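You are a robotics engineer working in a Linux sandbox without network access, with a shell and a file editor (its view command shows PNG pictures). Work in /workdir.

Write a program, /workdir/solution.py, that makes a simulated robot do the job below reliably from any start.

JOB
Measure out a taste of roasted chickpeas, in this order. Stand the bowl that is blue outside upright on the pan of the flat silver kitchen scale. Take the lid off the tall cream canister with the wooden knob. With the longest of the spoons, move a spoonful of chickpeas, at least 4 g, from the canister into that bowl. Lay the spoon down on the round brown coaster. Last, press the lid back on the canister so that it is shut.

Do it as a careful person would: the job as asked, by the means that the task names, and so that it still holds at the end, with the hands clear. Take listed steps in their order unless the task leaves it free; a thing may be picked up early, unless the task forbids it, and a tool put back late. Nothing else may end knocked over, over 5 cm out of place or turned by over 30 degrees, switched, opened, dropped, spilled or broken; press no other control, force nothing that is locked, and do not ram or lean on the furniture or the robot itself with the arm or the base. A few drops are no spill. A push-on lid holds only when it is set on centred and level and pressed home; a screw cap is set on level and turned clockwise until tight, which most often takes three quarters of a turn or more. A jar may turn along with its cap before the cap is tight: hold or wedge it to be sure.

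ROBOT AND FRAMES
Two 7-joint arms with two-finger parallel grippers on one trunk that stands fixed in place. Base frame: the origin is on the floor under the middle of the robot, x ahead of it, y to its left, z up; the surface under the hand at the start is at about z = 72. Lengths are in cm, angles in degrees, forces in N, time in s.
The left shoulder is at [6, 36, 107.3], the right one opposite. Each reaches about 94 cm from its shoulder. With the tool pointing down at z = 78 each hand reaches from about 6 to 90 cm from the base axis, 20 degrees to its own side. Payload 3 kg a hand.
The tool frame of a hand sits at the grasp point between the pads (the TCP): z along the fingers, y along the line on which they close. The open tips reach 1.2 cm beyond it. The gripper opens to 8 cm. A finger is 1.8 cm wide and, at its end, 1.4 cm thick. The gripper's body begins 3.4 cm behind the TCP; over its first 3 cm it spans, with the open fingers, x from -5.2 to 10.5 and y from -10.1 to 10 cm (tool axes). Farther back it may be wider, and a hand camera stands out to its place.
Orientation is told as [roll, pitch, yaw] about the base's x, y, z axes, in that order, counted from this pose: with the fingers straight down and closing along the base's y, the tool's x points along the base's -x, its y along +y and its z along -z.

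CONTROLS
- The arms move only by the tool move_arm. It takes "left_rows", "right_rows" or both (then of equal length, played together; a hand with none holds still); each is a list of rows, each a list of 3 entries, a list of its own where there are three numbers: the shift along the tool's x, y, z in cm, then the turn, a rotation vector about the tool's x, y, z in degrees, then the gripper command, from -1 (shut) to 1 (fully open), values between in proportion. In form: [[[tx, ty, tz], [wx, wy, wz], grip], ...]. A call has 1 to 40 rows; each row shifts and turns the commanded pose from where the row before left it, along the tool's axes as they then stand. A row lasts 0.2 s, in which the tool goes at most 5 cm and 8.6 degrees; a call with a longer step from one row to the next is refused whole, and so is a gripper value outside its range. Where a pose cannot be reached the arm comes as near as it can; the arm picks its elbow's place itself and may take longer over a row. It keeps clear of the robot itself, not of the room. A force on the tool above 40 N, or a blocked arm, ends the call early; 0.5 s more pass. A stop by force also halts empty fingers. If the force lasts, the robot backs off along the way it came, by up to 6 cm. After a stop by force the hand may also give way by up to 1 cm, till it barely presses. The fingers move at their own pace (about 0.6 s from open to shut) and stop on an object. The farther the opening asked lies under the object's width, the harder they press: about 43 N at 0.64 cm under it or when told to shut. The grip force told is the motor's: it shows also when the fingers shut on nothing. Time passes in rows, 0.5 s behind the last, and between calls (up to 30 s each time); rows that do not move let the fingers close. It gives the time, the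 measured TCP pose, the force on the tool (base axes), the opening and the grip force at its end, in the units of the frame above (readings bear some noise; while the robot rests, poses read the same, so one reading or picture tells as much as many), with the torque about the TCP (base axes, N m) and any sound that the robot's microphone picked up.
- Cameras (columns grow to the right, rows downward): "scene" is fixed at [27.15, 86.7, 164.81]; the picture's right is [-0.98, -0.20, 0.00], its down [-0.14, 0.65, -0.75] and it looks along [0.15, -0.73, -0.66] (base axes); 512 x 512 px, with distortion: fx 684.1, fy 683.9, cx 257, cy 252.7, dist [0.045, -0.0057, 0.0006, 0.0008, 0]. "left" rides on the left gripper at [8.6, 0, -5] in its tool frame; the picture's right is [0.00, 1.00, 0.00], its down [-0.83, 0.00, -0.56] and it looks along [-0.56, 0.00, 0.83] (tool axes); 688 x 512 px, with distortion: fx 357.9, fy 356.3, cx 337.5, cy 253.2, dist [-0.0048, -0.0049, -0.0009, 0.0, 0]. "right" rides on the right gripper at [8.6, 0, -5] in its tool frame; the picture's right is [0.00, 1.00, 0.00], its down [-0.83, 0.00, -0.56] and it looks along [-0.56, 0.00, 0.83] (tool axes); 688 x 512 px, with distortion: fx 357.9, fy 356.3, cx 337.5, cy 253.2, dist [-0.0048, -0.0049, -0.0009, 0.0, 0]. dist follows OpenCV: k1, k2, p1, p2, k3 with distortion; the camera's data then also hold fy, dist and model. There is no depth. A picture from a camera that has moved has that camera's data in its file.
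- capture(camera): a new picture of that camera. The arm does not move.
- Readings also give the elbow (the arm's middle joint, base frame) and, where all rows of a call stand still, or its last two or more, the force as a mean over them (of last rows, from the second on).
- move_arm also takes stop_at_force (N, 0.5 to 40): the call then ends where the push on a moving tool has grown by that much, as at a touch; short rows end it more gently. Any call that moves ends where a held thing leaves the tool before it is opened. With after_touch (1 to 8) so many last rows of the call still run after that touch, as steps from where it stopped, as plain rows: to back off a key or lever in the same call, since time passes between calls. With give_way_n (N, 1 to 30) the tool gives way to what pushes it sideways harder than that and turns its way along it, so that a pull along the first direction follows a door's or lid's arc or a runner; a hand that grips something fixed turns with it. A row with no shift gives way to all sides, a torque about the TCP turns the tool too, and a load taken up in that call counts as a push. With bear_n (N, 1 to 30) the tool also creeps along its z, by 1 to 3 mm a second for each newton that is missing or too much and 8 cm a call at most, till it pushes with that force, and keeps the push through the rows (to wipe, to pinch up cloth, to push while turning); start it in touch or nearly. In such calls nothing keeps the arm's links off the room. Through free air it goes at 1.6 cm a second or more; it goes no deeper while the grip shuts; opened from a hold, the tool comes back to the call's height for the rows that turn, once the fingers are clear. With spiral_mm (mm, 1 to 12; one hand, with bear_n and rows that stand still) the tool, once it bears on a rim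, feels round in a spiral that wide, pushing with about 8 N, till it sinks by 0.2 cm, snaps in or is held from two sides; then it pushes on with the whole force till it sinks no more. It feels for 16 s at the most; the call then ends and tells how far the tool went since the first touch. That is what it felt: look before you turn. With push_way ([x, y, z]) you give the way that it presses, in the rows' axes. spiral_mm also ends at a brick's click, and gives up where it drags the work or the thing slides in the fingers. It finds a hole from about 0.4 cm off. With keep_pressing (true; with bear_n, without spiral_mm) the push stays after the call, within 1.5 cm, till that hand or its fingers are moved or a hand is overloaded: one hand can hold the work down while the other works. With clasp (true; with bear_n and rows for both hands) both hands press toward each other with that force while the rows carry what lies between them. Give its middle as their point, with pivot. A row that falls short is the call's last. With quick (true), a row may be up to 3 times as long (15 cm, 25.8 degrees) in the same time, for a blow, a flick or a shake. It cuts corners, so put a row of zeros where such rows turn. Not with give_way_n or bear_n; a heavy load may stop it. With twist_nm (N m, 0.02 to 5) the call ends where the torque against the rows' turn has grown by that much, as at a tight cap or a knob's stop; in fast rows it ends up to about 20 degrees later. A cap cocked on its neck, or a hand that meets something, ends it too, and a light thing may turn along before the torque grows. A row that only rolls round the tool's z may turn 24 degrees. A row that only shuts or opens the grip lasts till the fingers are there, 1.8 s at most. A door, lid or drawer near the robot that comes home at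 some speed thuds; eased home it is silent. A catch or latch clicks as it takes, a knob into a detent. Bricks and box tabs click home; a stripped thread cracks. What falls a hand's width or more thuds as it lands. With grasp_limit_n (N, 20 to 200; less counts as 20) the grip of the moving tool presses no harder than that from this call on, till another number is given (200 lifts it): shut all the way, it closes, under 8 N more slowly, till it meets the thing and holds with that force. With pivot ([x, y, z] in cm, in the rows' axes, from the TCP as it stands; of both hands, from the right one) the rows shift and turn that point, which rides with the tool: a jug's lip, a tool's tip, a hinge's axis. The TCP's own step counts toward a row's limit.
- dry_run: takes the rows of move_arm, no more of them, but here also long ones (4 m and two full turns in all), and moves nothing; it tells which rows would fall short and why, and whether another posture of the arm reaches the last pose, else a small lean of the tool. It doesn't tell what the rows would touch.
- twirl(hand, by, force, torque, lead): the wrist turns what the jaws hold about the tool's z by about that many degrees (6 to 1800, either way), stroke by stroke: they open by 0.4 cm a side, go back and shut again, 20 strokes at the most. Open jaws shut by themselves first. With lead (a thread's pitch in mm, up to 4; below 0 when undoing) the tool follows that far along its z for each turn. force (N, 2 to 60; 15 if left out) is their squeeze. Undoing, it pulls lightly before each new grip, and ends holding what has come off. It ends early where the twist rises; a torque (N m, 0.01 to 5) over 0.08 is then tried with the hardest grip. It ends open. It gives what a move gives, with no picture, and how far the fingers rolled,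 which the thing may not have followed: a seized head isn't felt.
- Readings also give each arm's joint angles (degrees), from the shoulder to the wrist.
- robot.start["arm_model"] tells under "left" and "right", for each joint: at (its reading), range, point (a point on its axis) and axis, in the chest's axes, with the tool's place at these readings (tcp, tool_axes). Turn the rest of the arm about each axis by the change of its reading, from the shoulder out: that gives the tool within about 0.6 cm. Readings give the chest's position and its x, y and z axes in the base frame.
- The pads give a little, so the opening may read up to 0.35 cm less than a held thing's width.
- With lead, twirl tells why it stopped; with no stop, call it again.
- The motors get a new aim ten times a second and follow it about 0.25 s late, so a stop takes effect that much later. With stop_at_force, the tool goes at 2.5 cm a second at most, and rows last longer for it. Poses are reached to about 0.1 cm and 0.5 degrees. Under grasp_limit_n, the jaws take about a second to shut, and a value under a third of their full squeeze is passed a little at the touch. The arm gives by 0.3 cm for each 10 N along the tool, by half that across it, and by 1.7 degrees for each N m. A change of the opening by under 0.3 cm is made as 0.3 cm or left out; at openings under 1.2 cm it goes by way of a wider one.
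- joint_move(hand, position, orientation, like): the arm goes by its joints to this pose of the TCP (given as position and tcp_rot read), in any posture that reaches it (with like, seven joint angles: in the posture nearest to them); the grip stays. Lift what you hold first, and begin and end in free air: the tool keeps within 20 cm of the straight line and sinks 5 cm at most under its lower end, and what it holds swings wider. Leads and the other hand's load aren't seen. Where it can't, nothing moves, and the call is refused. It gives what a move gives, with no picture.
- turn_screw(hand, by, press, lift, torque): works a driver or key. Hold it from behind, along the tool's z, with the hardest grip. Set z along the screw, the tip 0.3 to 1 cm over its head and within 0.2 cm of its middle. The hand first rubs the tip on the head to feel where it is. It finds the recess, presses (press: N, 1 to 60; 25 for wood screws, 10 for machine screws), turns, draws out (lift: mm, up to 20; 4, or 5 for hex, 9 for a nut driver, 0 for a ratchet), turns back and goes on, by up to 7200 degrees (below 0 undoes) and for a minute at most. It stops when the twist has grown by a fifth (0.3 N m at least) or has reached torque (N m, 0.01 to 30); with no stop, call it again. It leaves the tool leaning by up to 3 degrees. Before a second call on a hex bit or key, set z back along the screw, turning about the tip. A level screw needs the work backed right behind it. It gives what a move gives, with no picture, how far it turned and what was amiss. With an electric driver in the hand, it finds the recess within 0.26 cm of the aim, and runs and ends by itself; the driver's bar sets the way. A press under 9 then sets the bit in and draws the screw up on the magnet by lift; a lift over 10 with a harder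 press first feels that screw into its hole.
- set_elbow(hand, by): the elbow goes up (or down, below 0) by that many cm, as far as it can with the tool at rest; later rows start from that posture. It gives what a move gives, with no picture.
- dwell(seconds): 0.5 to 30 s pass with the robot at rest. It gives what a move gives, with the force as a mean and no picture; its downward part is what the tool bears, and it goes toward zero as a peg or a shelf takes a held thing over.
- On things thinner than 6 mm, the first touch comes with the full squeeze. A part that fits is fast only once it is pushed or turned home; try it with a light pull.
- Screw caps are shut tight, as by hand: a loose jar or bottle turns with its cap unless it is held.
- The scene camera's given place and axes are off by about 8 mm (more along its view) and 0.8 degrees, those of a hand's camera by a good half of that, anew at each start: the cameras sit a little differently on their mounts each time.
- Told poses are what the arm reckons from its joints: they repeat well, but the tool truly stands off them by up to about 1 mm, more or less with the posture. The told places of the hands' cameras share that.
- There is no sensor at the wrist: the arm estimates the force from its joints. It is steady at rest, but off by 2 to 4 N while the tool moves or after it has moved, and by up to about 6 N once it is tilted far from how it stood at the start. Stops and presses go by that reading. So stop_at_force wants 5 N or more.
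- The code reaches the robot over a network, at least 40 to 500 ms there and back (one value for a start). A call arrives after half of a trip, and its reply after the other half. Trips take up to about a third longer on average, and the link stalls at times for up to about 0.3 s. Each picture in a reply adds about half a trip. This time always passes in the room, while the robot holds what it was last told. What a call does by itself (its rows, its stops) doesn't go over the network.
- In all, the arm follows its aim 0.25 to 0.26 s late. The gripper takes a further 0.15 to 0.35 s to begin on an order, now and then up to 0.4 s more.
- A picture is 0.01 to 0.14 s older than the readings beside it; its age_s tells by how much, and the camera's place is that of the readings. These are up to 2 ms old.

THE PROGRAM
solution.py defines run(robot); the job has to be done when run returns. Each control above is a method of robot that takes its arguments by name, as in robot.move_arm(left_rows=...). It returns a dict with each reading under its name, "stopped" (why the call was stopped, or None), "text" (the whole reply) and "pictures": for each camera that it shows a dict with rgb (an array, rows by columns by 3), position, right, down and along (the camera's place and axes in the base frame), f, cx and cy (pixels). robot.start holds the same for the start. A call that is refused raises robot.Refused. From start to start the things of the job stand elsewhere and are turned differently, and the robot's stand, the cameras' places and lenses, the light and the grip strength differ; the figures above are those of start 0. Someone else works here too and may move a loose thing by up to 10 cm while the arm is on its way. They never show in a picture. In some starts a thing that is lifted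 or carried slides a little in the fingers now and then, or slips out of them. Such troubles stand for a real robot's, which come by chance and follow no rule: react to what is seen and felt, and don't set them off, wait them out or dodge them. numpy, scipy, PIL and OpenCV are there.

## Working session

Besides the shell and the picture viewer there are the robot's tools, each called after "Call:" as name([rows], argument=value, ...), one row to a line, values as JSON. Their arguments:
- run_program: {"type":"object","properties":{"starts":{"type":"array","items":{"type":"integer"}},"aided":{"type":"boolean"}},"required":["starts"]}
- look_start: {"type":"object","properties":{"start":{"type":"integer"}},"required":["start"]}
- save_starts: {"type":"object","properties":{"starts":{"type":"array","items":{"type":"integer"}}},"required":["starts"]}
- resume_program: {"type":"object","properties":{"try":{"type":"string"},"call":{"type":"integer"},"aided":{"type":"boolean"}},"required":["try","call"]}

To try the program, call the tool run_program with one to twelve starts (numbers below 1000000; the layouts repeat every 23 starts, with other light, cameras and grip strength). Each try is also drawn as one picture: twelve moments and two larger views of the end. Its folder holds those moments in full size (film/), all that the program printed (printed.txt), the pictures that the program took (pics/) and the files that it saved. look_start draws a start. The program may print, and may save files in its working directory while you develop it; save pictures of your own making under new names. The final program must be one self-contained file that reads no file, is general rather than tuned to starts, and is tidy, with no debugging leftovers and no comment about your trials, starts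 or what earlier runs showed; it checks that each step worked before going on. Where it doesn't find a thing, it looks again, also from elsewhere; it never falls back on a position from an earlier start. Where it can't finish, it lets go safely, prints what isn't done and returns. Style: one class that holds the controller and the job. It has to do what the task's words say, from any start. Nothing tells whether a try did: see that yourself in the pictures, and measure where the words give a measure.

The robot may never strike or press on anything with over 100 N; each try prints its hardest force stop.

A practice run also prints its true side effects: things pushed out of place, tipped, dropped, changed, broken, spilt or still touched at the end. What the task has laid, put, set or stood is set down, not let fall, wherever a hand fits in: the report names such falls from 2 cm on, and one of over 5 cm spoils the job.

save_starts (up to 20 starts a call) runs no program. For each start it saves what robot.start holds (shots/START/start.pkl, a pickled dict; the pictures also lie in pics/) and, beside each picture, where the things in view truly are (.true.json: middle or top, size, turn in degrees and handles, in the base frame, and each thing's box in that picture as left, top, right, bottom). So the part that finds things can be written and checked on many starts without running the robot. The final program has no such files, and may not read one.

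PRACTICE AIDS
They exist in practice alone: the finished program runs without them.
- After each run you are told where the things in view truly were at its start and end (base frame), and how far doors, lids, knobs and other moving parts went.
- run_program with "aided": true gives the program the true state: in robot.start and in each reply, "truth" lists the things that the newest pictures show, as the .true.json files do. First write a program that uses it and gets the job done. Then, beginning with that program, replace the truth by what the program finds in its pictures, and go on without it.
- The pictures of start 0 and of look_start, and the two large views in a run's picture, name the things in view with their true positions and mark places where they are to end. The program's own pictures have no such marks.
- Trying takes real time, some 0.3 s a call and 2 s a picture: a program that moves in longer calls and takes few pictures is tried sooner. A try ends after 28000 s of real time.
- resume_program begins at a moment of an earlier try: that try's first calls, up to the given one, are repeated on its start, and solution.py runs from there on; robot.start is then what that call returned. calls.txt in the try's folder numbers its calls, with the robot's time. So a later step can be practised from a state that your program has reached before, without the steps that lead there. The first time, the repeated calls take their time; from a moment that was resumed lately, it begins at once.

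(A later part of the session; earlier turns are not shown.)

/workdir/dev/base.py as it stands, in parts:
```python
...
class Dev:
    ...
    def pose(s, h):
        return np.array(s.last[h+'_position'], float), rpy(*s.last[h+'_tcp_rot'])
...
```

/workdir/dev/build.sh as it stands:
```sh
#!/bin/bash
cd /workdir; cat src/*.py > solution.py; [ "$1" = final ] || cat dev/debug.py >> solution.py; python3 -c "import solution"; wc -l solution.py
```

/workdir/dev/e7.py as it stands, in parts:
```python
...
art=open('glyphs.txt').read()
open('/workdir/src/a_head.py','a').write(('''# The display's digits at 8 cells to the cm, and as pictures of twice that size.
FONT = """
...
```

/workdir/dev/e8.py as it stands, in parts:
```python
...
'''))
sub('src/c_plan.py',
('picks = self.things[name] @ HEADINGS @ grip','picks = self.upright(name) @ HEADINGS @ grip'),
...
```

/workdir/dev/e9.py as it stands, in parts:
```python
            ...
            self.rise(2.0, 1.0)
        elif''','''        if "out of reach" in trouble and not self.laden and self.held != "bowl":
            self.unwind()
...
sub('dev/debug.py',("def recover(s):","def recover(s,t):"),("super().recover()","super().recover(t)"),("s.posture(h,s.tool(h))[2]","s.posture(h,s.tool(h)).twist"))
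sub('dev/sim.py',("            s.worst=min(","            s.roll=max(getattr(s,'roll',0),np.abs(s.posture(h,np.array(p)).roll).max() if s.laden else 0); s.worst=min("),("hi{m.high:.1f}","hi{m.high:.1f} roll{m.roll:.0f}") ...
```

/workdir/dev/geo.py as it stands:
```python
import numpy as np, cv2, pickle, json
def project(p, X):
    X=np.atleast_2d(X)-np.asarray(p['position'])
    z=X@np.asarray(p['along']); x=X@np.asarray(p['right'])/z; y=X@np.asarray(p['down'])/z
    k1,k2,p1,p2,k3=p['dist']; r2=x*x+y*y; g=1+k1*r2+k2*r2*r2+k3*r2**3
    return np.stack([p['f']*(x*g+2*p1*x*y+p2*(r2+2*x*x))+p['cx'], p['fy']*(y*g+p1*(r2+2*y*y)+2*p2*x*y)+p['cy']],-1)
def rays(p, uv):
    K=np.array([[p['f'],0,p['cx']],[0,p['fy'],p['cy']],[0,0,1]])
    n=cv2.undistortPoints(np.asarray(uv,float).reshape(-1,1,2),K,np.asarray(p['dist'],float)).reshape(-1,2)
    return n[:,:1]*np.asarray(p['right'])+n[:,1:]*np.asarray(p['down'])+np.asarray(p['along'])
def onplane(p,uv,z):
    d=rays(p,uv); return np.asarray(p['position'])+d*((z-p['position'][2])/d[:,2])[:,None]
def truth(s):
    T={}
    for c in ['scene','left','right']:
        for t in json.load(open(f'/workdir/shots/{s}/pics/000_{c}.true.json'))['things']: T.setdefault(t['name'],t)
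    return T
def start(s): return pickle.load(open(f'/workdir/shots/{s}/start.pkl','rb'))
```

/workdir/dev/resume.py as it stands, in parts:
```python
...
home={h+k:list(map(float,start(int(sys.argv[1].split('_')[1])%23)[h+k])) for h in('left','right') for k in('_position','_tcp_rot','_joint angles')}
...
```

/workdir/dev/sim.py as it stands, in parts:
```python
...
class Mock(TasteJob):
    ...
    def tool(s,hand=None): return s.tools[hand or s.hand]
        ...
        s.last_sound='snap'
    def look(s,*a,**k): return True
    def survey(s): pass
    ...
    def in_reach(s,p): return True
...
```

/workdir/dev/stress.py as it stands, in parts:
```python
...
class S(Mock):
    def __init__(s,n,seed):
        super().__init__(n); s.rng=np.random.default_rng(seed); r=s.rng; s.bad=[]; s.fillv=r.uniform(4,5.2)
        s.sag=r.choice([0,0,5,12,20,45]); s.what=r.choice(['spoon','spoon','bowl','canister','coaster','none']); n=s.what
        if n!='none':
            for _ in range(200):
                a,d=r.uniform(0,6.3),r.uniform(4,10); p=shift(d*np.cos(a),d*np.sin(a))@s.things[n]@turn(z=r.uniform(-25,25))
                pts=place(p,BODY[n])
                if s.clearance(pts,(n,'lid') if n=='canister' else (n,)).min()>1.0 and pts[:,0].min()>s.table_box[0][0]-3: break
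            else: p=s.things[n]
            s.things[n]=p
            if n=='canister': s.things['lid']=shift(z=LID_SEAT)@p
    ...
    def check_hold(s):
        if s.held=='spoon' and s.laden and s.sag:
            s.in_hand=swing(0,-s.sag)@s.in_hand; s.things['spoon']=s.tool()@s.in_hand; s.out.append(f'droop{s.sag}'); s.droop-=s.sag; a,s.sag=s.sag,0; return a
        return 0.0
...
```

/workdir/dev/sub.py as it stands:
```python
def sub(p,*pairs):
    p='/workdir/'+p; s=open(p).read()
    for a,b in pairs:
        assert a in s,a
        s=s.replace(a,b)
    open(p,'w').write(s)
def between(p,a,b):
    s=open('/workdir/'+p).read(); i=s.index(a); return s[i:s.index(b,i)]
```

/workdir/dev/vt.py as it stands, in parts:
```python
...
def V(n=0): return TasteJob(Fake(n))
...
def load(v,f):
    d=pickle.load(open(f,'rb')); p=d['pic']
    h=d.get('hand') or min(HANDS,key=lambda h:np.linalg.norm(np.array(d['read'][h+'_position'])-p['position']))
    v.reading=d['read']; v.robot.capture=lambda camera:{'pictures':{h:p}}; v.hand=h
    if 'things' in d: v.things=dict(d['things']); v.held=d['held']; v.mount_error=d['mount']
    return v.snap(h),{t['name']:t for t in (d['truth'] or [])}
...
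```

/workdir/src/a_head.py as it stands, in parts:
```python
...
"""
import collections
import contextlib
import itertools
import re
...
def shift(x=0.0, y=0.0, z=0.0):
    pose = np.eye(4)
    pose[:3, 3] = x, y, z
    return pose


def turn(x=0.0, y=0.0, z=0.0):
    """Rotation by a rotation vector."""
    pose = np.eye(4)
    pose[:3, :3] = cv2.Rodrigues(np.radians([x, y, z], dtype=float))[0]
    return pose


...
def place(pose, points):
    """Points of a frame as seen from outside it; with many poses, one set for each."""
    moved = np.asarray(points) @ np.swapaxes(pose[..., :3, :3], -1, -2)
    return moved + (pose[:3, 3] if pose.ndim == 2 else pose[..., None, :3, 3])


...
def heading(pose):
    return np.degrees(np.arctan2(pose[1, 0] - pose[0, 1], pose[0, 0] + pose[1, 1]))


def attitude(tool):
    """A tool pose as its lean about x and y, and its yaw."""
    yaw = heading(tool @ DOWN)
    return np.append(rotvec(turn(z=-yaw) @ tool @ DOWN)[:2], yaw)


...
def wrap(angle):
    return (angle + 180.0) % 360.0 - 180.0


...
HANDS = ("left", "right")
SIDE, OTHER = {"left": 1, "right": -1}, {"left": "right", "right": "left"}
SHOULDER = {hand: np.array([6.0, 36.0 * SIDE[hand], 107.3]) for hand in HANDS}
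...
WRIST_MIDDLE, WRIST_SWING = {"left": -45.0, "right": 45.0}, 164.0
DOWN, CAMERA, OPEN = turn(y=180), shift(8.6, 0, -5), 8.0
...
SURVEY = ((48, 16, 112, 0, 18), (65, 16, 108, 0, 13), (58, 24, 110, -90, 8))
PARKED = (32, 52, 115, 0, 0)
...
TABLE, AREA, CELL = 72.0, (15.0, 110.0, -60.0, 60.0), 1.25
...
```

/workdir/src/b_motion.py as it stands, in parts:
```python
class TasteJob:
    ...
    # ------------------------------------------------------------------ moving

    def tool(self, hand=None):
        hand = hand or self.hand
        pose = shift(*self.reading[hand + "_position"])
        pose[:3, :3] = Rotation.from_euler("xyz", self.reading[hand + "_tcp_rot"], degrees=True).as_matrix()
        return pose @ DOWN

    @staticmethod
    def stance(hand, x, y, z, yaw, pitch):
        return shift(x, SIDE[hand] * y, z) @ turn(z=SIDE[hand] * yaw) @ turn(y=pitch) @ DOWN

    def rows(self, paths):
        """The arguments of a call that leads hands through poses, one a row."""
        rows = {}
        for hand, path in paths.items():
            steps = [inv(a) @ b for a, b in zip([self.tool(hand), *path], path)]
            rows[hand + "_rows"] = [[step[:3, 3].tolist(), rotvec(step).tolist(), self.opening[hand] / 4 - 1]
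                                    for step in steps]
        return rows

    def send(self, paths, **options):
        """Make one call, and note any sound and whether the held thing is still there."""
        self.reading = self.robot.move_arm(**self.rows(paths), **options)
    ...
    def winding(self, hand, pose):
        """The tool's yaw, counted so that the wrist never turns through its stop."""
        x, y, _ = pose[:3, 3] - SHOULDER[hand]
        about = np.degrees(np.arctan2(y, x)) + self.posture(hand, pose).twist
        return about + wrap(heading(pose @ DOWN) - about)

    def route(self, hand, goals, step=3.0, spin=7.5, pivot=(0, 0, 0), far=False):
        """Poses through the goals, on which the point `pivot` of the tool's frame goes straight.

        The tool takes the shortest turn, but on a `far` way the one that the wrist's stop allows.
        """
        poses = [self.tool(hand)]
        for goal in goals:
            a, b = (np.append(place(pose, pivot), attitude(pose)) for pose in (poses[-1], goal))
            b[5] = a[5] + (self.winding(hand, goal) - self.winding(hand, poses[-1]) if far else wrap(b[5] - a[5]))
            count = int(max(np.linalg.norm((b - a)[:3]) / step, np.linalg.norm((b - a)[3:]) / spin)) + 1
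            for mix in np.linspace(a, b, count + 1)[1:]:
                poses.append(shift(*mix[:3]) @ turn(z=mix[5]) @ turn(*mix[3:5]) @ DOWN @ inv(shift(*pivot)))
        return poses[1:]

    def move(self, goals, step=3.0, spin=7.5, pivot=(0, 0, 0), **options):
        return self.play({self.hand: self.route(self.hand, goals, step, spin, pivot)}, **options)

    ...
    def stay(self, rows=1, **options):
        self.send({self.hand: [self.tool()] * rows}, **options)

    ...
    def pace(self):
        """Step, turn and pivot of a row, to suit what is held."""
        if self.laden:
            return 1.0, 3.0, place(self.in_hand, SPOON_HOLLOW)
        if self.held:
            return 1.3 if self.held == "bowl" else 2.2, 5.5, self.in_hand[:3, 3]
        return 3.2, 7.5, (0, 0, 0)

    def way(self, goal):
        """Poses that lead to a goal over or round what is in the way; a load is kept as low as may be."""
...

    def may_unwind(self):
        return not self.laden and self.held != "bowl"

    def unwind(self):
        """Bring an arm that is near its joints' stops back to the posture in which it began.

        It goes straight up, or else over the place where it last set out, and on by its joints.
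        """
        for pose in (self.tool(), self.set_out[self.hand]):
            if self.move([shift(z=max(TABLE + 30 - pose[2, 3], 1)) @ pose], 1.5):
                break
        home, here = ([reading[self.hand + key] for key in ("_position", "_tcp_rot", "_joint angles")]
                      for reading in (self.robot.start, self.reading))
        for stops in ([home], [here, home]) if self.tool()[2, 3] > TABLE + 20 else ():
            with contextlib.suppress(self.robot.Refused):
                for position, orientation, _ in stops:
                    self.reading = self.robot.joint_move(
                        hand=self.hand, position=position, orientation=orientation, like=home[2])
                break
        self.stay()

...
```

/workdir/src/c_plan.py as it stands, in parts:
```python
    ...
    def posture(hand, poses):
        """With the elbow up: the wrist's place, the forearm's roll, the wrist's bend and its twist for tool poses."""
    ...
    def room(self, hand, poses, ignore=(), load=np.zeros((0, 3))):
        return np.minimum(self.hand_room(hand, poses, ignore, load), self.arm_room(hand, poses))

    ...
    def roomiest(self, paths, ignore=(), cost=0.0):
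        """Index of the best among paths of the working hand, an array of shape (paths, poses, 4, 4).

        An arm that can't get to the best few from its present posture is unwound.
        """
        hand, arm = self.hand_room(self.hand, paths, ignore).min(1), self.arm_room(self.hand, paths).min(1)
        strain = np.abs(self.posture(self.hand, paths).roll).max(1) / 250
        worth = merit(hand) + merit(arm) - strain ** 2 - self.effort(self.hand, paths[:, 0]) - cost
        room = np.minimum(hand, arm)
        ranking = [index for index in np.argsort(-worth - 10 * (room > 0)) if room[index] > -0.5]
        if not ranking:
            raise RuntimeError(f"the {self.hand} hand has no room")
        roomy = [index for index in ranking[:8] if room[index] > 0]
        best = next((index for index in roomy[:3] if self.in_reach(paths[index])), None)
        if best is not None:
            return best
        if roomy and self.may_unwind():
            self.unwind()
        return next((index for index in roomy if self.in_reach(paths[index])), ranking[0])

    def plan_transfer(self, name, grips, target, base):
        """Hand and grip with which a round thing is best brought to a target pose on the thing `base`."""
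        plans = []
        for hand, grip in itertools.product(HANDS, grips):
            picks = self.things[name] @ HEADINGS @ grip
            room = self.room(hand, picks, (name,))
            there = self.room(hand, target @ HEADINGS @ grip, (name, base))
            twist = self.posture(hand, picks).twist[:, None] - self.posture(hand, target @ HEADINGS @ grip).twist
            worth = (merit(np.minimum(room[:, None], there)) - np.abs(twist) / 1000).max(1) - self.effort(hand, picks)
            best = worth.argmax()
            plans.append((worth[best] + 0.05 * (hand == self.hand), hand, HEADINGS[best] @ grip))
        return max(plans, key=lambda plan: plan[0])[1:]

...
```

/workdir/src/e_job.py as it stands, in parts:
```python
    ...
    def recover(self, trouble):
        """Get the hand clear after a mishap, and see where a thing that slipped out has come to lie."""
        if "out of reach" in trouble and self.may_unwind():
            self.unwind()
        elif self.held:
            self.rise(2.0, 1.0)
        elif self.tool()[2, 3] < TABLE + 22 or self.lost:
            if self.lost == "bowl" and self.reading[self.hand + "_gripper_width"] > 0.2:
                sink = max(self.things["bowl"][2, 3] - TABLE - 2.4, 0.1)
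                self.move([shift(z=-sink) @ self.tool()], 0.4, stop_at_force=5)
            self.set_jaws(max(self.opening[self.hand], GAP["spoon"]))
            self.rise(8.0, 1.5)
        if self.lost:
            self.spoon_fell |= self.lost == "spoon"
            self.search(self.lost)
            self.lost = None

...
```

```bash
cd /workdir/dev; cat > esc.txt <<'E'
h=j.hand; S=j.robot.start; like=S[h+'_joint angles']; home=shift(*S[h+'_position'])@DOWN
def ok(goals,turns=0):
    poses=[j.tool()]
    for k,g in enumerate(goals):
        a,b=(np.append(p[:3,3],attitude(p)) for p in (poses[-1],g)); d=wrap(b[5]-a[5])
        b[5]=a[5]+(d-360*np.sign(d) if turns and k==len(goals)-1 else d)
        poses+=[shift(*m[:3])@turn(z=m[5])@turn(*m[3:5])@DOWN for m in np.linspace(a,b,9)[1:]]
    return '.' if 'fall short' in robot.dry_run(**j.rows({h:poses[1:]}))['text'] else 'Y'
t=j.tool(); print(t[:3,3].round(),attitude(t).round(),j.reading[h+'_joint angles']); yaw=attitude(t)[2]
up=shift(z=max(TABLE+24-t[2,3],0))@t
print('direct',ok([up,home]),ok([up,home],1),'via home pos',ok([up,shift(*(home-up)[:3,3])@up,home]),ok([up,shift(*(home-up)[:3,3])@up,home],1))
for tag,pos in (('here',up[:3,3]),('home',home[:3,3])):
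  for turns in (0,1):
    print(tag,turns,''.join(ok([up,shift(*pos)@turn(35*np.cos(a),35*np.sin(a))@turn(z=yaw)@DOWN,home],turns) for a in np.arange(8)*np.pi/4),ok([up,shift(*pos)@turn(z=yaw)@DOWN,home],turns))
j.move([shift(z=max(TABLE+30-t[2,3],0))@t],1.5); t=j.tool(); q=j.reading[h+'_joint angles']; print(t[:3,3].round(),q)
def jm(pose,like):
    o=Rotation.from_matrix((pose@DOWN)[:3,:3]).as_euler('xyz',degrees=True).tolist()
    try: j.reading=robot.joint_move(hand=h,position=pose[:3,3].tolist(),orientation=o,**({'like':like} if like else {})); return np.round(j.reading[h+'_joint angles']).tolist()
    except robot.Refused as e: return None
for tag,p,l in (('home',home,like),('home any',home,None),('home hi',shift(z=12)@home,like),('parked',j.stance(h,*PARKED),like),('survey',j.stance(h,*SURVEY[0]),like),('upright',shift(*t[:3,3])@DOWN,like),('upright hi',shift(*t[:3,3]+(0,0,10))@DOWN,like),('home yaw',home@turn(z=-yaw),like)):
    r=jm(p,l); print(tag,r, 'back',r and jm(t,q))
E
python3 resume.py 041_138 29 "$(cat esc.txt)"; sed -n '135,137p' ../runs/040_start50/calls.txt
```

```text
1545 solution.py
135 178.4 s capture
136 179.2 s dry_run
137 179.6 s dry_run
```

Call:
resume_program(try="041_start138", call=94)

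```text
start 138: the program ran to its end; ended at 186 s after 49 calls; force stops 0; side effects: dessert spoon is still touched; picture: runs/046_start138/film.png
truly, at the start (base frame, cm): rinsing bowl middle [40.9, 17.2, 75.4], turned 161.0 degrees; kitchen scale pan top [50.8, -26.0, 73.8], turned -90.0 degrees; chickpea canister middle [67.4, -2.2, 78.7], turned 103.0 degrees; spoon middle [41.5, -3.7, 72.9], turned 42.0 degrees; coaster middle [67.8, 11.9, 72.3], turned 109.0 degrees; lid middle [67.4, -2.2, 86.3], turned 103.0 degrees; mug middle [71.4, 33.2, 84.4], turned -114.0 degrees; kitchen scale middle [49.0, -26.0, 72.9], turned -90.0 degrees; mug middle [78.3, 32.5, 84.4], turned -128.0 degrees; kitchen scale tare button middle [40.4, -31.5, 73.9], slid to -0.0 (shut 0.0, open 0.2); paper napkin middle [72.5, 44.9, 81.2], its own corners [[65.7, 51.6, 83.7], [65.4, 38.0, 83.4], [80.4, 38.1, 80.8], [80.4, 51.7, 80.8]], 100% lying open; paper napkin middle [72.5, 44.9, 81.0], its own corners [[65.7, 51.7, 83.5], [65.4, 38.1, 83.2], [80.4, 38.2, 80.7], [80.4, 51.8, 80.7]], 98% lying open; paper napkin middle [72.5, 44.9, 80.9], its own corners [[65.6, 51.6, 83.3], [65.4, 38.1, 83.1], [80.4, 38.1, 80.6], [80.4, 51.7, 80.6]], 100% lying open; paper napkin middle [72.5, 44.9, 80.8], its own corners [[65.6, 51.7, 83.2], [65.4, 38.1, 82.9], [80.4, 38.2, 80.5], [80.4, 51.8, 80.5]], 97% lying open; saucer middle [67.5, -35.5, 72.9], turned -90.0 degrees; tea cup middle [87.2, 33.1, 83.6], turned -97.0 degrees
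truly, at the end (base frame, cm): rinsing bowl middle [50.8, -25.9, 77.2], turned 140.0 degrees; kitchen scale pan top [50.8, -26.0, 73.8], turned -90.0 degrees; chickpea canister middle [67.3, -2.2, 78.7], turned 103.0 degrees; spoon middle [41.6, -3.7, 101.2], turned 43.0 degrees; coaster middle [67.8, 11.9, 72.3], turned 109.0 degrees; lid middle [41.8, 14.5, 74.2], turned 133.0 degrees; kitchen scale middle [49.0, -26.0, 72.9], turned -90.0 degrees; kitchen scale tare button middle [40.4, -31.5, 73.9], slid to -0.0 (shut 0.0, open 0.2)
truly, parts that move: kitchen scale tare button slides from 0 (shut) to 2 (open) mm: -0 at the start, -0 to -0 on the way, -0 at the end
[41. -5. 77.] [   0.   35. -138.] [-3.1, 33.1, 36.1, 136.7, -156.8, 20.3, -43.5]
direct . Y via home pos . Y
here 0 ........ .
here 1 YYYYYYYY Y
home 0 ........ .
home 1 YYYYYYYY Y
[ 41.  -5. 102.] [-41.3, -20.2, 66.1, 137.6, -116.6, -28.9, -64.6]
home None back None
home any None back None
home hi None back None
parked None back None
survey None back None
upright None back None
upright hi None back None
home yaw None back None
[]
```

Call:
resume_program(try="040_start50", call=135)

```text
start 50: the program ran to its end; ended at 281 s after 57 calls; force stops 0; side effects: dessert spoon is still touched; picture: runs/047_start50/film.png
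truly, at the start (base frame, cm): rinsing bowl middle [51.8, 9.2, 75.4], turned -4.0 degrees; kitchen scale pan top [55.8, -26.0, 73.8], turned -90.0 degrees; chickpea canister middle [78.2, -12.6, 78.7], turned 170.0 degrees; spoon middle [50.6, -9.4, 72.9], turned 22.0 degrees; coaster middle [86.9, 9.1, 72.3], turned 16.0 degrees; lid middle [78.2, -12.6, 86.3], turned 170.0 degrees; kitchen scale middle [54.0, -26.0, 72.9], turned -90.0 degrees; mug middle [76.4, 33.2, 84.4], turned -114.0 degrees; kitchen scale tare button middle [45.4, -31.5, 73.9], slid to -0.0 (shut 0.0, open 0.2); saucer middle [72.5, -35.5, 72.9], turned -90.0 degrees; mug middle [83.3, 32.5, 84.4], turned -128.0 degrees; teaspoon middle [83.0, -36.0, 72.7], turned 93.0 degrees; teaspoon middle [87.0, -36.0, 72.7], turned 86.0 degrees; paper napkin middle [77.5, 44.9, 81.2], its own corners [[70.7, 51.6, 83.7], [70.4, 38.1, 83.4], [85.4, 38.1, 80.8], [85.4, 51.7, 80.8]], 100% lying open; saucer middle [72.5, -52.0, 72.9], turned -90.0 degrees; paper napkin middle [77.5, 45.0, 81.0], its own corners [[70.7, 51.7, 83.5], [70.4, 38.1, 83.2], [85.4, 38.2, 80.7], [85.4, 51.8, 80.7]], 98% lying open
truly, at the end (base frame, cm): rinsing bowl middle [55.6, -27.7, 77.2], turned -15.0 degrees; kitchen scale pan top [55.8, -26.0, 73.8], turned -90.0 degrees; chickpea canister middle [78.1, -12.6, 78.7], turned 170.0 degrees; spoon middle [47.0, -8.0, 100.5], turned 34.0 degrees; coaster middle [86.9, 9.1, 72.3], turned 16.0 degrees; kitchen scale middle [54.0, -26.0, 72.9], turned -90.0 degrees; lid middle [64.5, 7.3, 74.2], turned -162.0 degrees; kitchen scale tare button middle [45.4, -31.5, 73.9], slid to -0.0 (shut 0.0, open 0.2)
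truly, parts that move: kitchen scale tare button slides from 0 (shut) to 2 (open) mm: -0 at the start, -0 to -0 on the way, -0 at the end
[48. -7. 77.] [   0.   29. -145.] [-0.3, 35.1, 25.9, 127.0, -138.6, 10.1, -59.7]
direct . Y via home pos . Y
here 0 ........ .
here 1 YYYYYYYY Y
home 0 ........ .
home 1 YYYYYYYY Y
[ 48.  -7. 102.] [1.3, -13.7, 36.6, 150.2, 25.8, 13.1, -199.3]
home [8.0, 11.0, 7.0, 112.0, -2.0, 57.0, 16.0] back [4.0, -13.0, 33.0, 150.0, 23.0, 12.0, -197.0]
home any [40.0, 12.0, -27.0, 112.0, 7.0, 57.0, 10.0] back [4.0, -13.0, 33.0, 150.0, 22.0, 13.0, -196.0]
home hi [11.0, 7.0, 3.0, 100.0, -0.0, 74.0, 15.0] back [7.0, -13.0, 30.0, 151.0, 21.0, 12.0, -196.0]
parked [-31.0, -47.0, -0.0, 148.0, -0.0, 79.0, -32.0] back [6.0, -13.0, 31.0, 151.0, 21.0, 12.0, -195.0]
survey [30.0, -6.0, -7.0, 116.0, 6.0, 87.0, 22.0] back [6.0, -13.0, 32.0, 151.0, 21.0, 12.0, -196.0]
upright [23.0, -4.0, 11.0, 131.0, 1.0, 53.0, 33.0] back [5.0, -13.0, 33.0, 150.0, 22.0, 13.0, -196.0]
upright hi [28.0, -9.0, 6.0, 122.0, 1.0, 68.0, 33.0] back [6.0, -13.0, 31.0, 150.0, 21.0, 13.0, -196.0]
home yaw [82.0, 75.0, -100.0, 106.0, 73.0, 95.0, 119.0] back [6.0, -13.0, 31.0, 150.0, 21.0, 13.0, -196.0]
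[]
```

```bash
cd /workdir/dev; cat > t56.py <<'E'
from vt import *
import itertools
rows={h:[] for h in HANDS}; v=V()
for f in glob.glob('/workdir/runs/0[34][0-9]_*/p*.pkl')[::2]:
    d=pickle.load(open(f,'rb')); v.reading=d['read']; h=d['hand']; t=v.tool(h); q=d['read'][h+'_joint angles']
    x,y,_=t[:3,3]-SHOULDER[h]; rows[h].append((np.degrees(np.arctan2(y,x)),heading(t@DOWN),v.winding(h,t),*q,v.posture(h,t).roll))
for h in HANDS:
    R=np.array(rows[h]); b,yaw,w=R[:,:3].T; q=R[:,3:10]
    for s7,s5 in itertools.product((1,-1),repeat=2):
        about=b+s7*q[:,6]+s5*q[:,4]*np.cos(np.radians(q[:,5])); e=wrap(yaw-about)
        if abs(e).mean()<30:
            dis=abs(about+e-w)>1
            print(h,len(R),s7,s5,'resid mean',abs(e).mean().round(1),'max',abs(e).max().round(),'differs from the model',dis.sum(),np.unique(R[dis,10].round(-1)))
E
python3 t56.py; grep -n "winding\|far=True\|, far)" ../src/*.py | cut -c1-160
```

```text
left 534 1 1 resid mean 5.0 max 82.0 differs from the model 0 []
right 594 -1 -1 resid mean 9.6 max 87.0 differs from the model 6 [180.]
../src/b_motion.py:68:    def winding(self, hand, pose):
../src/b_motion.py:82:            b[5] = a[5] + (self.winding(hand, goal) - self.winding(hand, poses[-1]) if far else wrap(b[5] - a[5]))
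../src/b_motion.py:122:        line = np.array([self.tool(), *self.route(self.hand, [goal], *self.pace(), far)])
../src/e_job.py:134:                self.play({hand: self.route(hand, [goals[hand]], far=True) for hand in HANDS})
../src/e_job.py:346:        self.play({free: self.route(free, [goal @ shift(z=-6)], far=True)})
../src/e_job.py:354:        self.play({free: self.route(free, [self.tool(free) @ shift(z=-10), self.stance(free, *PARKED)], far=True)})
```

```bash
cd /workdir/dev; python3 - <<'E'
from sub import *
sub('src/b_motion.py',
 (between('src/b_motion.py','    def winding','    def route'),'''    @staticmethod
    def winding(hand, pose, twist):
        """The tool's yaw, counted in the full turns that go with about this twist of the arm."""
        x, y, _ = pose[:3, 3] - SHOULDER[hand]
        about = np.degrees(np.arctan2(y, x)) + twist
        return about + wrap(heading(pose @ DOWN) - about)

'''),
 (between('src/b_motion.py','        poses = [self.tool(hand)]\n','            count = int('),'''        poses = [self.tool(hand)]
        roll, bend, twist = self.reading[hand + "_joint angles"][4:]
        yaw = self.winding(hand, poses[0], SIDE[hand] * (twist + roll * np.cos(np.radians(bend))))
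        for goal in goals:
            a, b = (np.append(place(pose, pivot), attitude(pose)) for pose in (poses[-1], goal))
            wound = self.winding(hand, goal, self.posture(hand, goal).twist + WRIST_MIDDLE[hand] / 2)
            a[5], yaw = yaw, wound if far else yaw + wrap(b[5] - yaw)
            b[5] = yaw
'''),
 (between('src/b_motion.py','    def may_unwind','    def use'),'''    def unwind(self):
        """Bring an arm that has run into its joints' stops back to the pose and posture in which it began.

        If it can't go straight up, it first goes back over the place from which it last set out.
        """
        for pose in (self.tool(), self.set_out[self.hand]):
            if self.move([shift(z=max(TABLE + 30 - pose[2, 3], 1)) @ pose], 1.5):
                break
        if self.tool()[2, 3] > TABLE + 20:
            position, orientation, like = (self.robot.start[self.hand + key]
                                           for key in ("_position", "_tcp_rot", "_joint angles"))
            self.move(self.way(shift(*position) @ DOWN), *self.pace())
            self.reading = self.robot.joint_move(hand=self.hand, position=position, orientation=orientation, like=like)
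            self.stay()

'''))
sub('src/a_head.py',("import contextlib\n",""))
sub('src/c_plan.py',
 (between('src/c_plan.py','        """Index of the best among','        hand, arm ='),'''        """Index of the best among paths of the working hand, an array of shape (paths, poses, 4, 4)."""
'''),
 (between('src/c_plan.py','        roomy = [index','\n    def plan_transfer'),"""        return next((index for index in ranking[:8] if room[index] > 0 and self.in_reach(paths[index])), ranking[0])
"""))
sub('src/e_job.py',('''"out of reach" in trouble and self.may_unwind():''','''"out of reach" in trouble and not self.laden and self.held != "bowl":'''))
sub('dev/sim.py',("    def look(s,*a","""    def route(s,h,*a,**k):
        s.reading[h+'_joint angles']=[0]*6+[SIDE[h]*(s.posture(h,s.tools[h]).twist+WRIST_MIDDLE[h]/2)]; return super().route(h,*a,**k)
    def look(s,*a"""))
sub('dev/stress.py',("and s.laden and s.sag:","and not s.laden and s.sag:"),("r.choice([0,0,5,12,20,45])","r.choice([0,0,0,5,8,14])"))
E
sed -n '/def route/,/def move/p' ../src/b_motion.py
python3 resume.py 041_138 29 "j.fill=4.5; j.empty_grams=333; j.good_grip=True
if j.tool()[2,3]>80:
    j.set_out[j.hand]=j.things['spoon']@inv(j.in_hand); j.recover('out of reach')
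print(j.attempt(j.serve), j.attempt(j.rest_spoon), j.grams)"
```

```text
    def route(self, hand, goals, step=3.0, spin=7.5, pivot=(0, 0, 0), far=False):
        """Poses through the goals, on which the point `pivot` of the tool's frame goes straight.

        The tool takes the shortest turn, but on a `far` way the one that the wrist's stop allows.
        """
        poses = [self.tool(hand)]
        roll, bend, twist = self.reading[hand + "_joint angles"][4:]
        yaw = self.winding(hand, poses[0], SIDE[hand] * (twist + roll * np.cos(np.radians(bend))))
        for goal in goals:
            a, b = (np.append(place(pose, pivot), attitude(pose)) for pose in (poses[-1], goal))
            wound = self.winding(hand, goal, self.posture(hand, goal).twist + WRIST_MIDDLE[hand] / 2)
            a[5], yaw = yaw, wound if far else yaw + wrap(b[5] - yaw)
            b[5] = yaw
            count = int(max(np.linalg.norm((b - a)[:3]) / step, np.linalg.norm((b - a)[3:]) / spin)) + 1
            for mix in np.linspace(a, b, count + 1)[1:]:
                poses.append(shift(*mix[:3]) @ turn(z=mix[5]) @ turn(*mix[3:5]) @ DOWN @ inv(shift(*pivot)))
        return poses[1:]

    def move(self, goals, step=3.0, spin=7.5, pivot=(0, 0, 0), **options):
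1534 solution.py
```

Call:
resume_program(try="041_start138", call=94)

```text
start 138: the program ran to its end; ended at 245 s after 34 calls; force stops 0; side effects: none; picture: runs/048_start138/film.png
truly, at the start (base frame, cm): rinsing bowl middle [40.9, 17.2, 75.4], turned 161.0 degrees; kitchen scale pan top [50.8, -26.0, 73.8], turned -90.0 degrees; chickpea canister middle [67.4, -2.2, 78.7], turned 103.0 degrees; spoon middle [41.5, -3.7, 72.9], turned 42.0 degrees; coaster middle [67.8, 11.9, 72.3], turned 109.0 degrees; lid middle [67.4, -2.2, 86.3], turned 103.0 degrees; mug middle [71.4, 33.2, 84.4], turned -114.0 degrees; kitchen scale middle [49.0, -26.0, 72.9], turned -90.0 degrees; mug middle [78.3, 32.5, 84.4], turned -128.0 degrees; kitchen scale tare button middle [40.4, -31.5, 73.9], slid to -0.0 (shut 0.0, open 0.2); paper napkin middle [72.5, 44.9, 81.2], its own corners [[65.7, 51.6, 83.7], [65.4, 38.0, 83.4], [80.4, 38.1, 80.8], [80.4, 51.7, 80.8]], 100% lying open; paper napkin middle [72.5, 44.9, 81.0], its own corners [[65.7, 51.7, 83.5], [65.4, 38.1, 83.2], [80.4, 38.2, 80.7], [80.4, 51.8, 80.7]], 98% lying open; paper napkin middle [72.5, 44.9, 80.9], its own corners [[65.6, 51.6, 83.3], [65.4, 38.1, 83.1], [80.4, 38.1, 80.6], [80.4, 51.7, 80.6]], 100% lying open; paper napkin middle [72.5, 44.9, 80.8], its own corners [[65.6, 51.7, 83.2], [65.4, 38.1, 82.9], [80.4, 38.2, 80.5], [80.4, 51.8, 80.5]], 97% lying open; saucer middle [67.5, -35.5, 72.9], turned -90.0 degrees; tea cup middle [87.2, 33.1, 83.6], turned -97.0 degrees
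truly, at the end (base frame, cm): rinsing bowl middle [50.8, -25.9, 77.2], turned 140.0 degrees; chickpea canister middle [67.3, -2.2, 78.7], turned 103.0 degrees; spoon middle [65.1, 12.5, 73.2], turned -14.0 degrees; coaster middle [67.9, 11.9, 72.3], turned 108.0 degrees; mug middle [71.4, 33.2, 84.4], turned -114.0 degrees; mug middle [78.3, 32.5, 84.4], turned -128.0 degrees; lid middle [41.8, 14.5, 74.2], turned 133.0 degrees; tea cup middle [87.2, 33.1, 83.6], turned -97.0 degrees; paper napkin middle [72.5, 44.9, 81.2], its own corners [[65.7, 51.6, 83.7], [65.4, 38.0, 83.4], [80.4, 38.1, 80.8], [80.4, 51.7, 80.8]], 100% lying open; paper napkin middle [72.5, 44.9, 81.0], its own corners [[65.7, 51.7, 83.5], [65.4, 38.1, 83.2], [80.4, 38.2, 80.7], [80.4, 51.8, 80.7]], 98% lying open; serving tray middle [85.0, 40.0, 82.0], turned -90.0 degrees; tea cup middle [94.7, 32.3, 83.6], turned -92.0 degrees; low stool middle [87.2, 40.5, 76.0], turned -97.0 degrees; mixture packet middle [88.3, 47.0, 82.8], turned 178.0 degrees; kitchen scale middle [49.0, -26.0, 72.9], turned -90.0 degrees
truly, parts that move: kitchen scale tare button slides from 0 (shut) to 2 (open) mm: -0 at the start, -0 to -0 on the way, -0 at the end
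True True 8.0
[341.0]
```

Call:
resume_program(try="041_start138", call=103)

```text
start 138: the program ran to its end; ended at 178 s after 4 calls; force stops 0; side effects: dessert spoon is still touched; picture: runs/049_start138/film.png
truly, at the start (base frame, cm): rinsing bowl middle [40.9, 17.2, 75.4], turned 161.0 degrees; kitchen scale pan top [50.8, -26.0, 73.8], turned -90.0 degrees; chickpea canister middle [67.4, -2.2, 78.7], turned 103.0 degrees; spoon middle [41.5, -3.7, 72.9], turned 42.0 degrees; coaster middle [67.8, 11.9, 72.3], turned 109.0 degrees; lid middle [67.4, -2.2, 86.3], turned 103.0 degrees; mug middle [71.4, 33.2, 84.4], turned -114.0 degrees; kitchen scale middle [49.0, -26.0, 72.9], turned -90.0 degrees; mug middle [78.3, 32.5, 84.4], turned -128.0 degrees; kitchen scale tare button middle [40.4, -31.5, 73.9], slid to -0.0 (shut 0.0, open 0.2); paper napkin middle [72.5, 44.9, 81.2], its own corners [[65.7, 51.6, 83.7], [65.4, 38.0, 83.4], [80.4, 38.1, 80.8], [80.4, 51.7, 80.8]], 100% lying open; paper napkin middle [72.5, 44.9, 81.0], its own corners [[65.7, 51.7, 83.5], [65.4, 38.1, 83.2], [80.4, 38.2, 80.7], [80.4, 51.8, 80.7]], 98% lying open; paper napkin middle [72.5, 44.9, 80.9], its own corners [[65.6, 51.6, 83.3], [65.4, 38.1, 83.1], [80.4, 38.1, 80.6], [80.4, 51.7, 80.6]], 100% lying open; paper napkin middle [72.5, 44.9, 80.8], its own corners [[65.6, 51.7, 83.2], [65.4, 38.1, 82.9], [80.4, 38.2, 80.5], [80.4, 51.8, 80.5]], 97% lying open; saucer middle [67.5, -35.5, 72.9], turned -90.0 degrees; tea cup middle [87.2, 33.1, 83.6], turned -97.0 degrees
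truly, at the end (base frame, cm): rinsing bowl middle [50.8, -25.9, 77.2], turned 140.0 degrees; kitchen scale pan top [50.8, -26.0, 73.8], turned -90.0 degrees; chickpea canister middle [67.3, -2.2, 78.7], turned 103.0 degrees; spoon middle [44.3, -5.9, 104.0], turned 16.0 degrees; coaster middle [67.8, 11.9, 72.3], turned 109.0 degrees; lid middle [41.8, 14.5, 74.2], turned 133.0 degrees; kitchen scale middle [49.0, -26.0, 72.9], turned -90.0 degrees; kitchen scale tare button middle [40.4, -31.5, 73.9], slid to -0.0 (shut 0.0, open 0.2)
truly, parts that move: kitchen scale tare button slides from 0 (shut) to 2 (open) mm: -0 at the start, -0 to -0 on the way, -0 at the end
^
  File "solution.py", line 418, in unwind
    self.reading = self.robot.joint_move(hand=self.hand, position=position, orientation=orientation, like=like)
                   ~~~~~~~~~~~~~~~~~~~~~^^^^^^^^^^^^^^^^^^^^^^^^^^^^^^^^^^^^^^^^^^^^^^^^^^^^^^^^^^^^^^^^^^^^^^^
  File "solution.py", line 1458, in call
    d=getattr(s.r,name)(**kw); s.calls+=1; s.last=d
           ~~~~~~~~~~~~^^
Refused: it found no way there; nothing moved

[]
```

```bash
cd /workdir/dev; for r in 048 049; do tr -d ",'" < ../runs/${r}_start138/log.txt | cut -c1-140 | head -8; echo; done
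```

```text
[0 162s] STEP serve
[2 168s]  mv r 23  [61.54 3.96 88.67] d=0.11/0.3 F [-1.2 1.0 -0.8] w 0.74 q [25 42 26 92 -66 71 -53] tw=58  
[3 168s] hold p01 spoon [0.57/104 0.89/66] [-0.07 -0.07 -0.01] [ 0.  -0.3 -0.6] 
[4 168s] look p02 canister True [0.59/152 0.58/151] moved=0.21 
[5 171s]  mv r 1  [61.43 3.75 88.69] d=0.07/0.4 F [-1.4 0.4 -1.0] w 0.74 q [25 42 25 93 -67 71 -52] tw=57  
[6 174s]  mv r 11  [63.28 1.78 96.58] d=0.06/0.4 F [0.6 -0.2 -1.6] w 0.74 q [-9 45 51 86 -15 67 -94] tw=114  
[7 177s]  mv r 13 {stop_at_force: 7.0} [63.52 1.62 90.63] d=0.07/0.3 F [0.7 -0.8 -1.5] w 0.74 q [-9 51 50 87 -17 62 -95] tw=118  
[8 181s]  mv r 15 {stop_at_force: 10} [65.03 -0.03 87.08] d=0.11/0.2 F [0.0 0.5 1.2] w 0.74 q [-5 51 44 88 -24 58 -92] tw=114  

[0 171s] RECOVER 
[1 173s]  mv r 9  [43.71 -5.94 90.73] d=11.27/0.7 F [0.4 0.1 -0.3] w 0.74 q [-21 37 48 115 -162 -33 -97] tw=-54  
[2 175s]  mv r 8  [40.69 -4.97 102.03] d=0.05/0.3 F [-0.7 -0.1 -0.3] w 0.74 q [-40 -20 65 138 -116 -29 -66] tw=199  
[3 178s]  mv r 40  [43.08 -6.35 104.88] d=23.39/178.5 F [-1.5 0.5 -0.1] w 0.74 q [-50 -21 83 121 -162 -33 11] tw=127  
```

```bash
cd /workdir/dev; python3 - <<'E'
from sub import *
sub('src/a_head.py',("import collections\n","import collections\nimport contextlib\n"))
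sub('src/b_motion.py',
 (between('src/b_motion.py','    def unwind','    def use'),'''    def joints_home(self):
        """Go by the joints to the pose and posture in which the arm began, or to that posture first; False if not."""
        home, here = ([reading[self.hand + key] for key in ("_position", "_tcp_rot", "_joint angles")]
                      for reading in (self.robot.start, self.reading))
        for stops in ([home], [here, home]):
            with contextlib.suppress(self.robot.Refused):
                for position, orientation, _ in stops:
                    self.reading = self.robot.joint_move(
                        hand=self.hand, position=position, orientation=orientation, like=home[2])
                return True
        return False

    def unwind(self):
        """Free an arm that has run into its joints' stops: from above here, above where it set out, or on its way."""
        raised = [shift(z=max(TABLE + 30 - pose[2, 3], 1)) @ pose for pose in (self.tool(), self.set_out[self.hand])]
        for goal in (*raised, shift(*self.robot.start[self.hand + "_position"]) @ DOWN):
            self.move(self.way(goal), *self.pace())
            if self.tool()[2, 3] > TABLE + 20 and self.joints_home():
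                break
        self.stay()

'''))
E
python3 resume.py 041_138 29 "j.fill=4.5; j.empty_grams=333; j.good_grip=True
j.set_out[j.hand]=j.things['spoon']@inv(j.in_hand); j.recover('out of reach'); print(j.reading['right_joint angles'])
j.hover('canister',lambda: j.best_heading(j.things['canister'],scoop_path(7),('canister',))@scoop_path(7)[0],0.5)"
```

```text
1541 solution.py
```

Call:
resume_program(try="041_start138", call=103)

```text
start 138: the program ran to its end; ended at 201 s after 9 calls; force stops 0; side effects: dessert spoon is still touched; picture: runs/050_start138/film.png
truly, at the start (base frame, cm): rinsing bowl middle [40.9, 17.2, 75.4], turned 161.0 degrees; kitchen scale pan top [50.8, -26.0, 73.8], turned -90.0 degrees; chickpea canister middle [67.4, -2.2, 78.7], turned 103.0 degrees; spoon middle [41.5, -3.7, 72.9], turned 42.0 degrees; coaster middle [67.8, 11.9, 72.3], turned 109.0 degrees; lid middle [67.4, -2.2, 86.3], turned 103.0 degrees; mug middle [71.4, 33.2, 84.4], turned -114.0 degrees; kitchen scale middle [49.0, -26.0, 72.9], turned -90.0 degrees; mug middle [78.3, 32.5, 84.4], turned -128.0 degrees; kitchen scale tare button middle [40.4, -31.5, 73.9], slid to -0.0 (shut 0.0, open 0.2); paper napkin middle [72.5, 44.9, 81.2], its own corners [[65.7, 51.6, 83.7], [65.4, 38.0, 83.4], [80.4, 38.1, 80.8], [80.4, 51.7, 80.8]], 100% lying open; paper napkin middle [72.5, 44.9, 81.0], its own corners [[65.7, 51.7, 83.5], [65.4, 38.1, 83.2], [80.4, 38.2, 80.7], [80.4, 51.8, 80.7]], 98% lying open; paper napkin middle [72.5, 44.9, 80.9], its own corners [[65.6, 51.6, 83.3], [65.4, 38.1, 83.1], [80.4, 38.1, 80.6], [80.4, 51.7, 80.6]], 100% lying open; paper napkin middle [72.5, 44.9, 80.8], its own corners [[65.6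, 51.7, 83.2], [65.4, 38.1, 82.9], [80.4, 38.2, 80.5], [80.4, 51.8, 80.5]], 97% lying open; saucer middle [67.5, -35.5, 72.9], turned -90.0 degrees; tea cup middle [87.2, 33.1, 83.6], turned -97.0 degrees
truly, at the end (base frame, cm): rinsing bowl middle [50.8, -25.9, 77.2], turned 140.0 degrees; chickpea canister middle [67.3, -2.2, 78.7], turned 103.0 degrees; spoon middle [62.6, 2.8, 88.3], turned -46.0 degrees; coaster middle [67.8, 11.9, 72.3], turned 109.0 degrees; lid middle [41.8, 14.5, 74.2], turned 133.0 degrees; mug middle [71.4, 33.2, 84.4], turned -114.0 degrees; mug middle [78.3, 32.5, 84.4], turned -128.0 degrees; kitchen scale middle [49.0, -26.0, 72.9], turned -90.0 degrees; tea cup middle [87.2, 33.1, 83.6], turned -97.0 degrees; saucer middle [67.5, -35.5, 72.9], turned -90.0 degrees; paper napkin middle [72.5, 44.9, 81.2], its own corners [[65.7, 51.6, 83.7], [65.4, 38.0, 83.4], [80.4, 38.1, 80.8], [80.4, 51.7, 80.8]], 100% lying open; paper napkin middle [72.5, 44.9, 81.0], its own corners [[65.7, 51.7, 83.5], [65.4, 38.1, 83.2], [80.4, 38.2, 80.7], [80.4, 51.8, 80.7]], 98% lying open; kitchen scale tare button middle [40.4, -31.5, 73.9], slid to -0.0 (shut 0.0, open 0.2); serving tray middle [85.0, 40.0, 82.0], turned -90.0 degrees; tea cup middle [94.7, 32.3, 83.6], turned -92.0 degrees
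truly, parts that move: kitchen scale tare button slides from 0 (shut) to 2 (open) mm: -0 at the start, -0 to -0 on the way, -0 at the end
[8.7, 11.2, 6.2, 112.0, -1.4, 56.8, 15.6]
[]
```

```bash
cd /workdir/dev; tr -d ",'" < ../runs/050_start138/log.txt | cut -c1-140 | head -9
```

```text
[0 171s] RECOVER 
[1 180s]  mv r 40  [44.52 -3.14 97.01] d=0.11/0.5 F [1.0 -0.2 -1.9] w 0.74 q [0 32 52 102 -28 97 -1] tw=16  
[2 186s]  mv r 27  [43.94 -5.95 101.94] d=0.12/0.4 F [1.7 0.0 -1.0] w 0.74 q [-19 -15 47 141 61 55 66] tw=-72  
[4 191s]  mv r 1  [63.79 -20.98 102.01] d=0.02/0.1 F [-0.3 -0.5 -0.3] w 0.74 q [9 11 6 112 -1 57 16] tw=-15  
[6 197s]  mv r 27  [61.51 3.87 88.65] d=0.09/0.2 F [-0.2 0.3 -1.5] w 0.74 q [34 40 14 93 -60 66 -55] tw=58  
[7 197s] hold p01 spoon [0.53/96 0.91/165] [-0.21  0.03 -0.  ] [ 0.1  1.  -1.6] 
[8 197s] look p02 canister True [0.58/152 0.59/155] moved=0.21 
[9 200s]  mv r 1  [61.54 3.75 88.86] d=0.04/0.2 F [-1.2 1.3 -2.4] w 0.74 q [33 39 14 93 -59 65 -54] tw=57  
```

```bash
cd /workdir/dev; (OMP_NUM_THREADS=1 python3 stress.py 0 30 > s0.txt 2>&1 &) ; OMP_NUM_THREADS=1 python3 stress.py 30 60 > s1.txt 2>&1; sleep 30; cut -c1-220 s0.txt s1.txt; ./build.sh
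```

```text
Counter({True: 30})
53 7 coaster [] Done, with 9 g of chickpe ['hit-0.4:hover'] 
Counter({True: 30})
1541 solution.py
```

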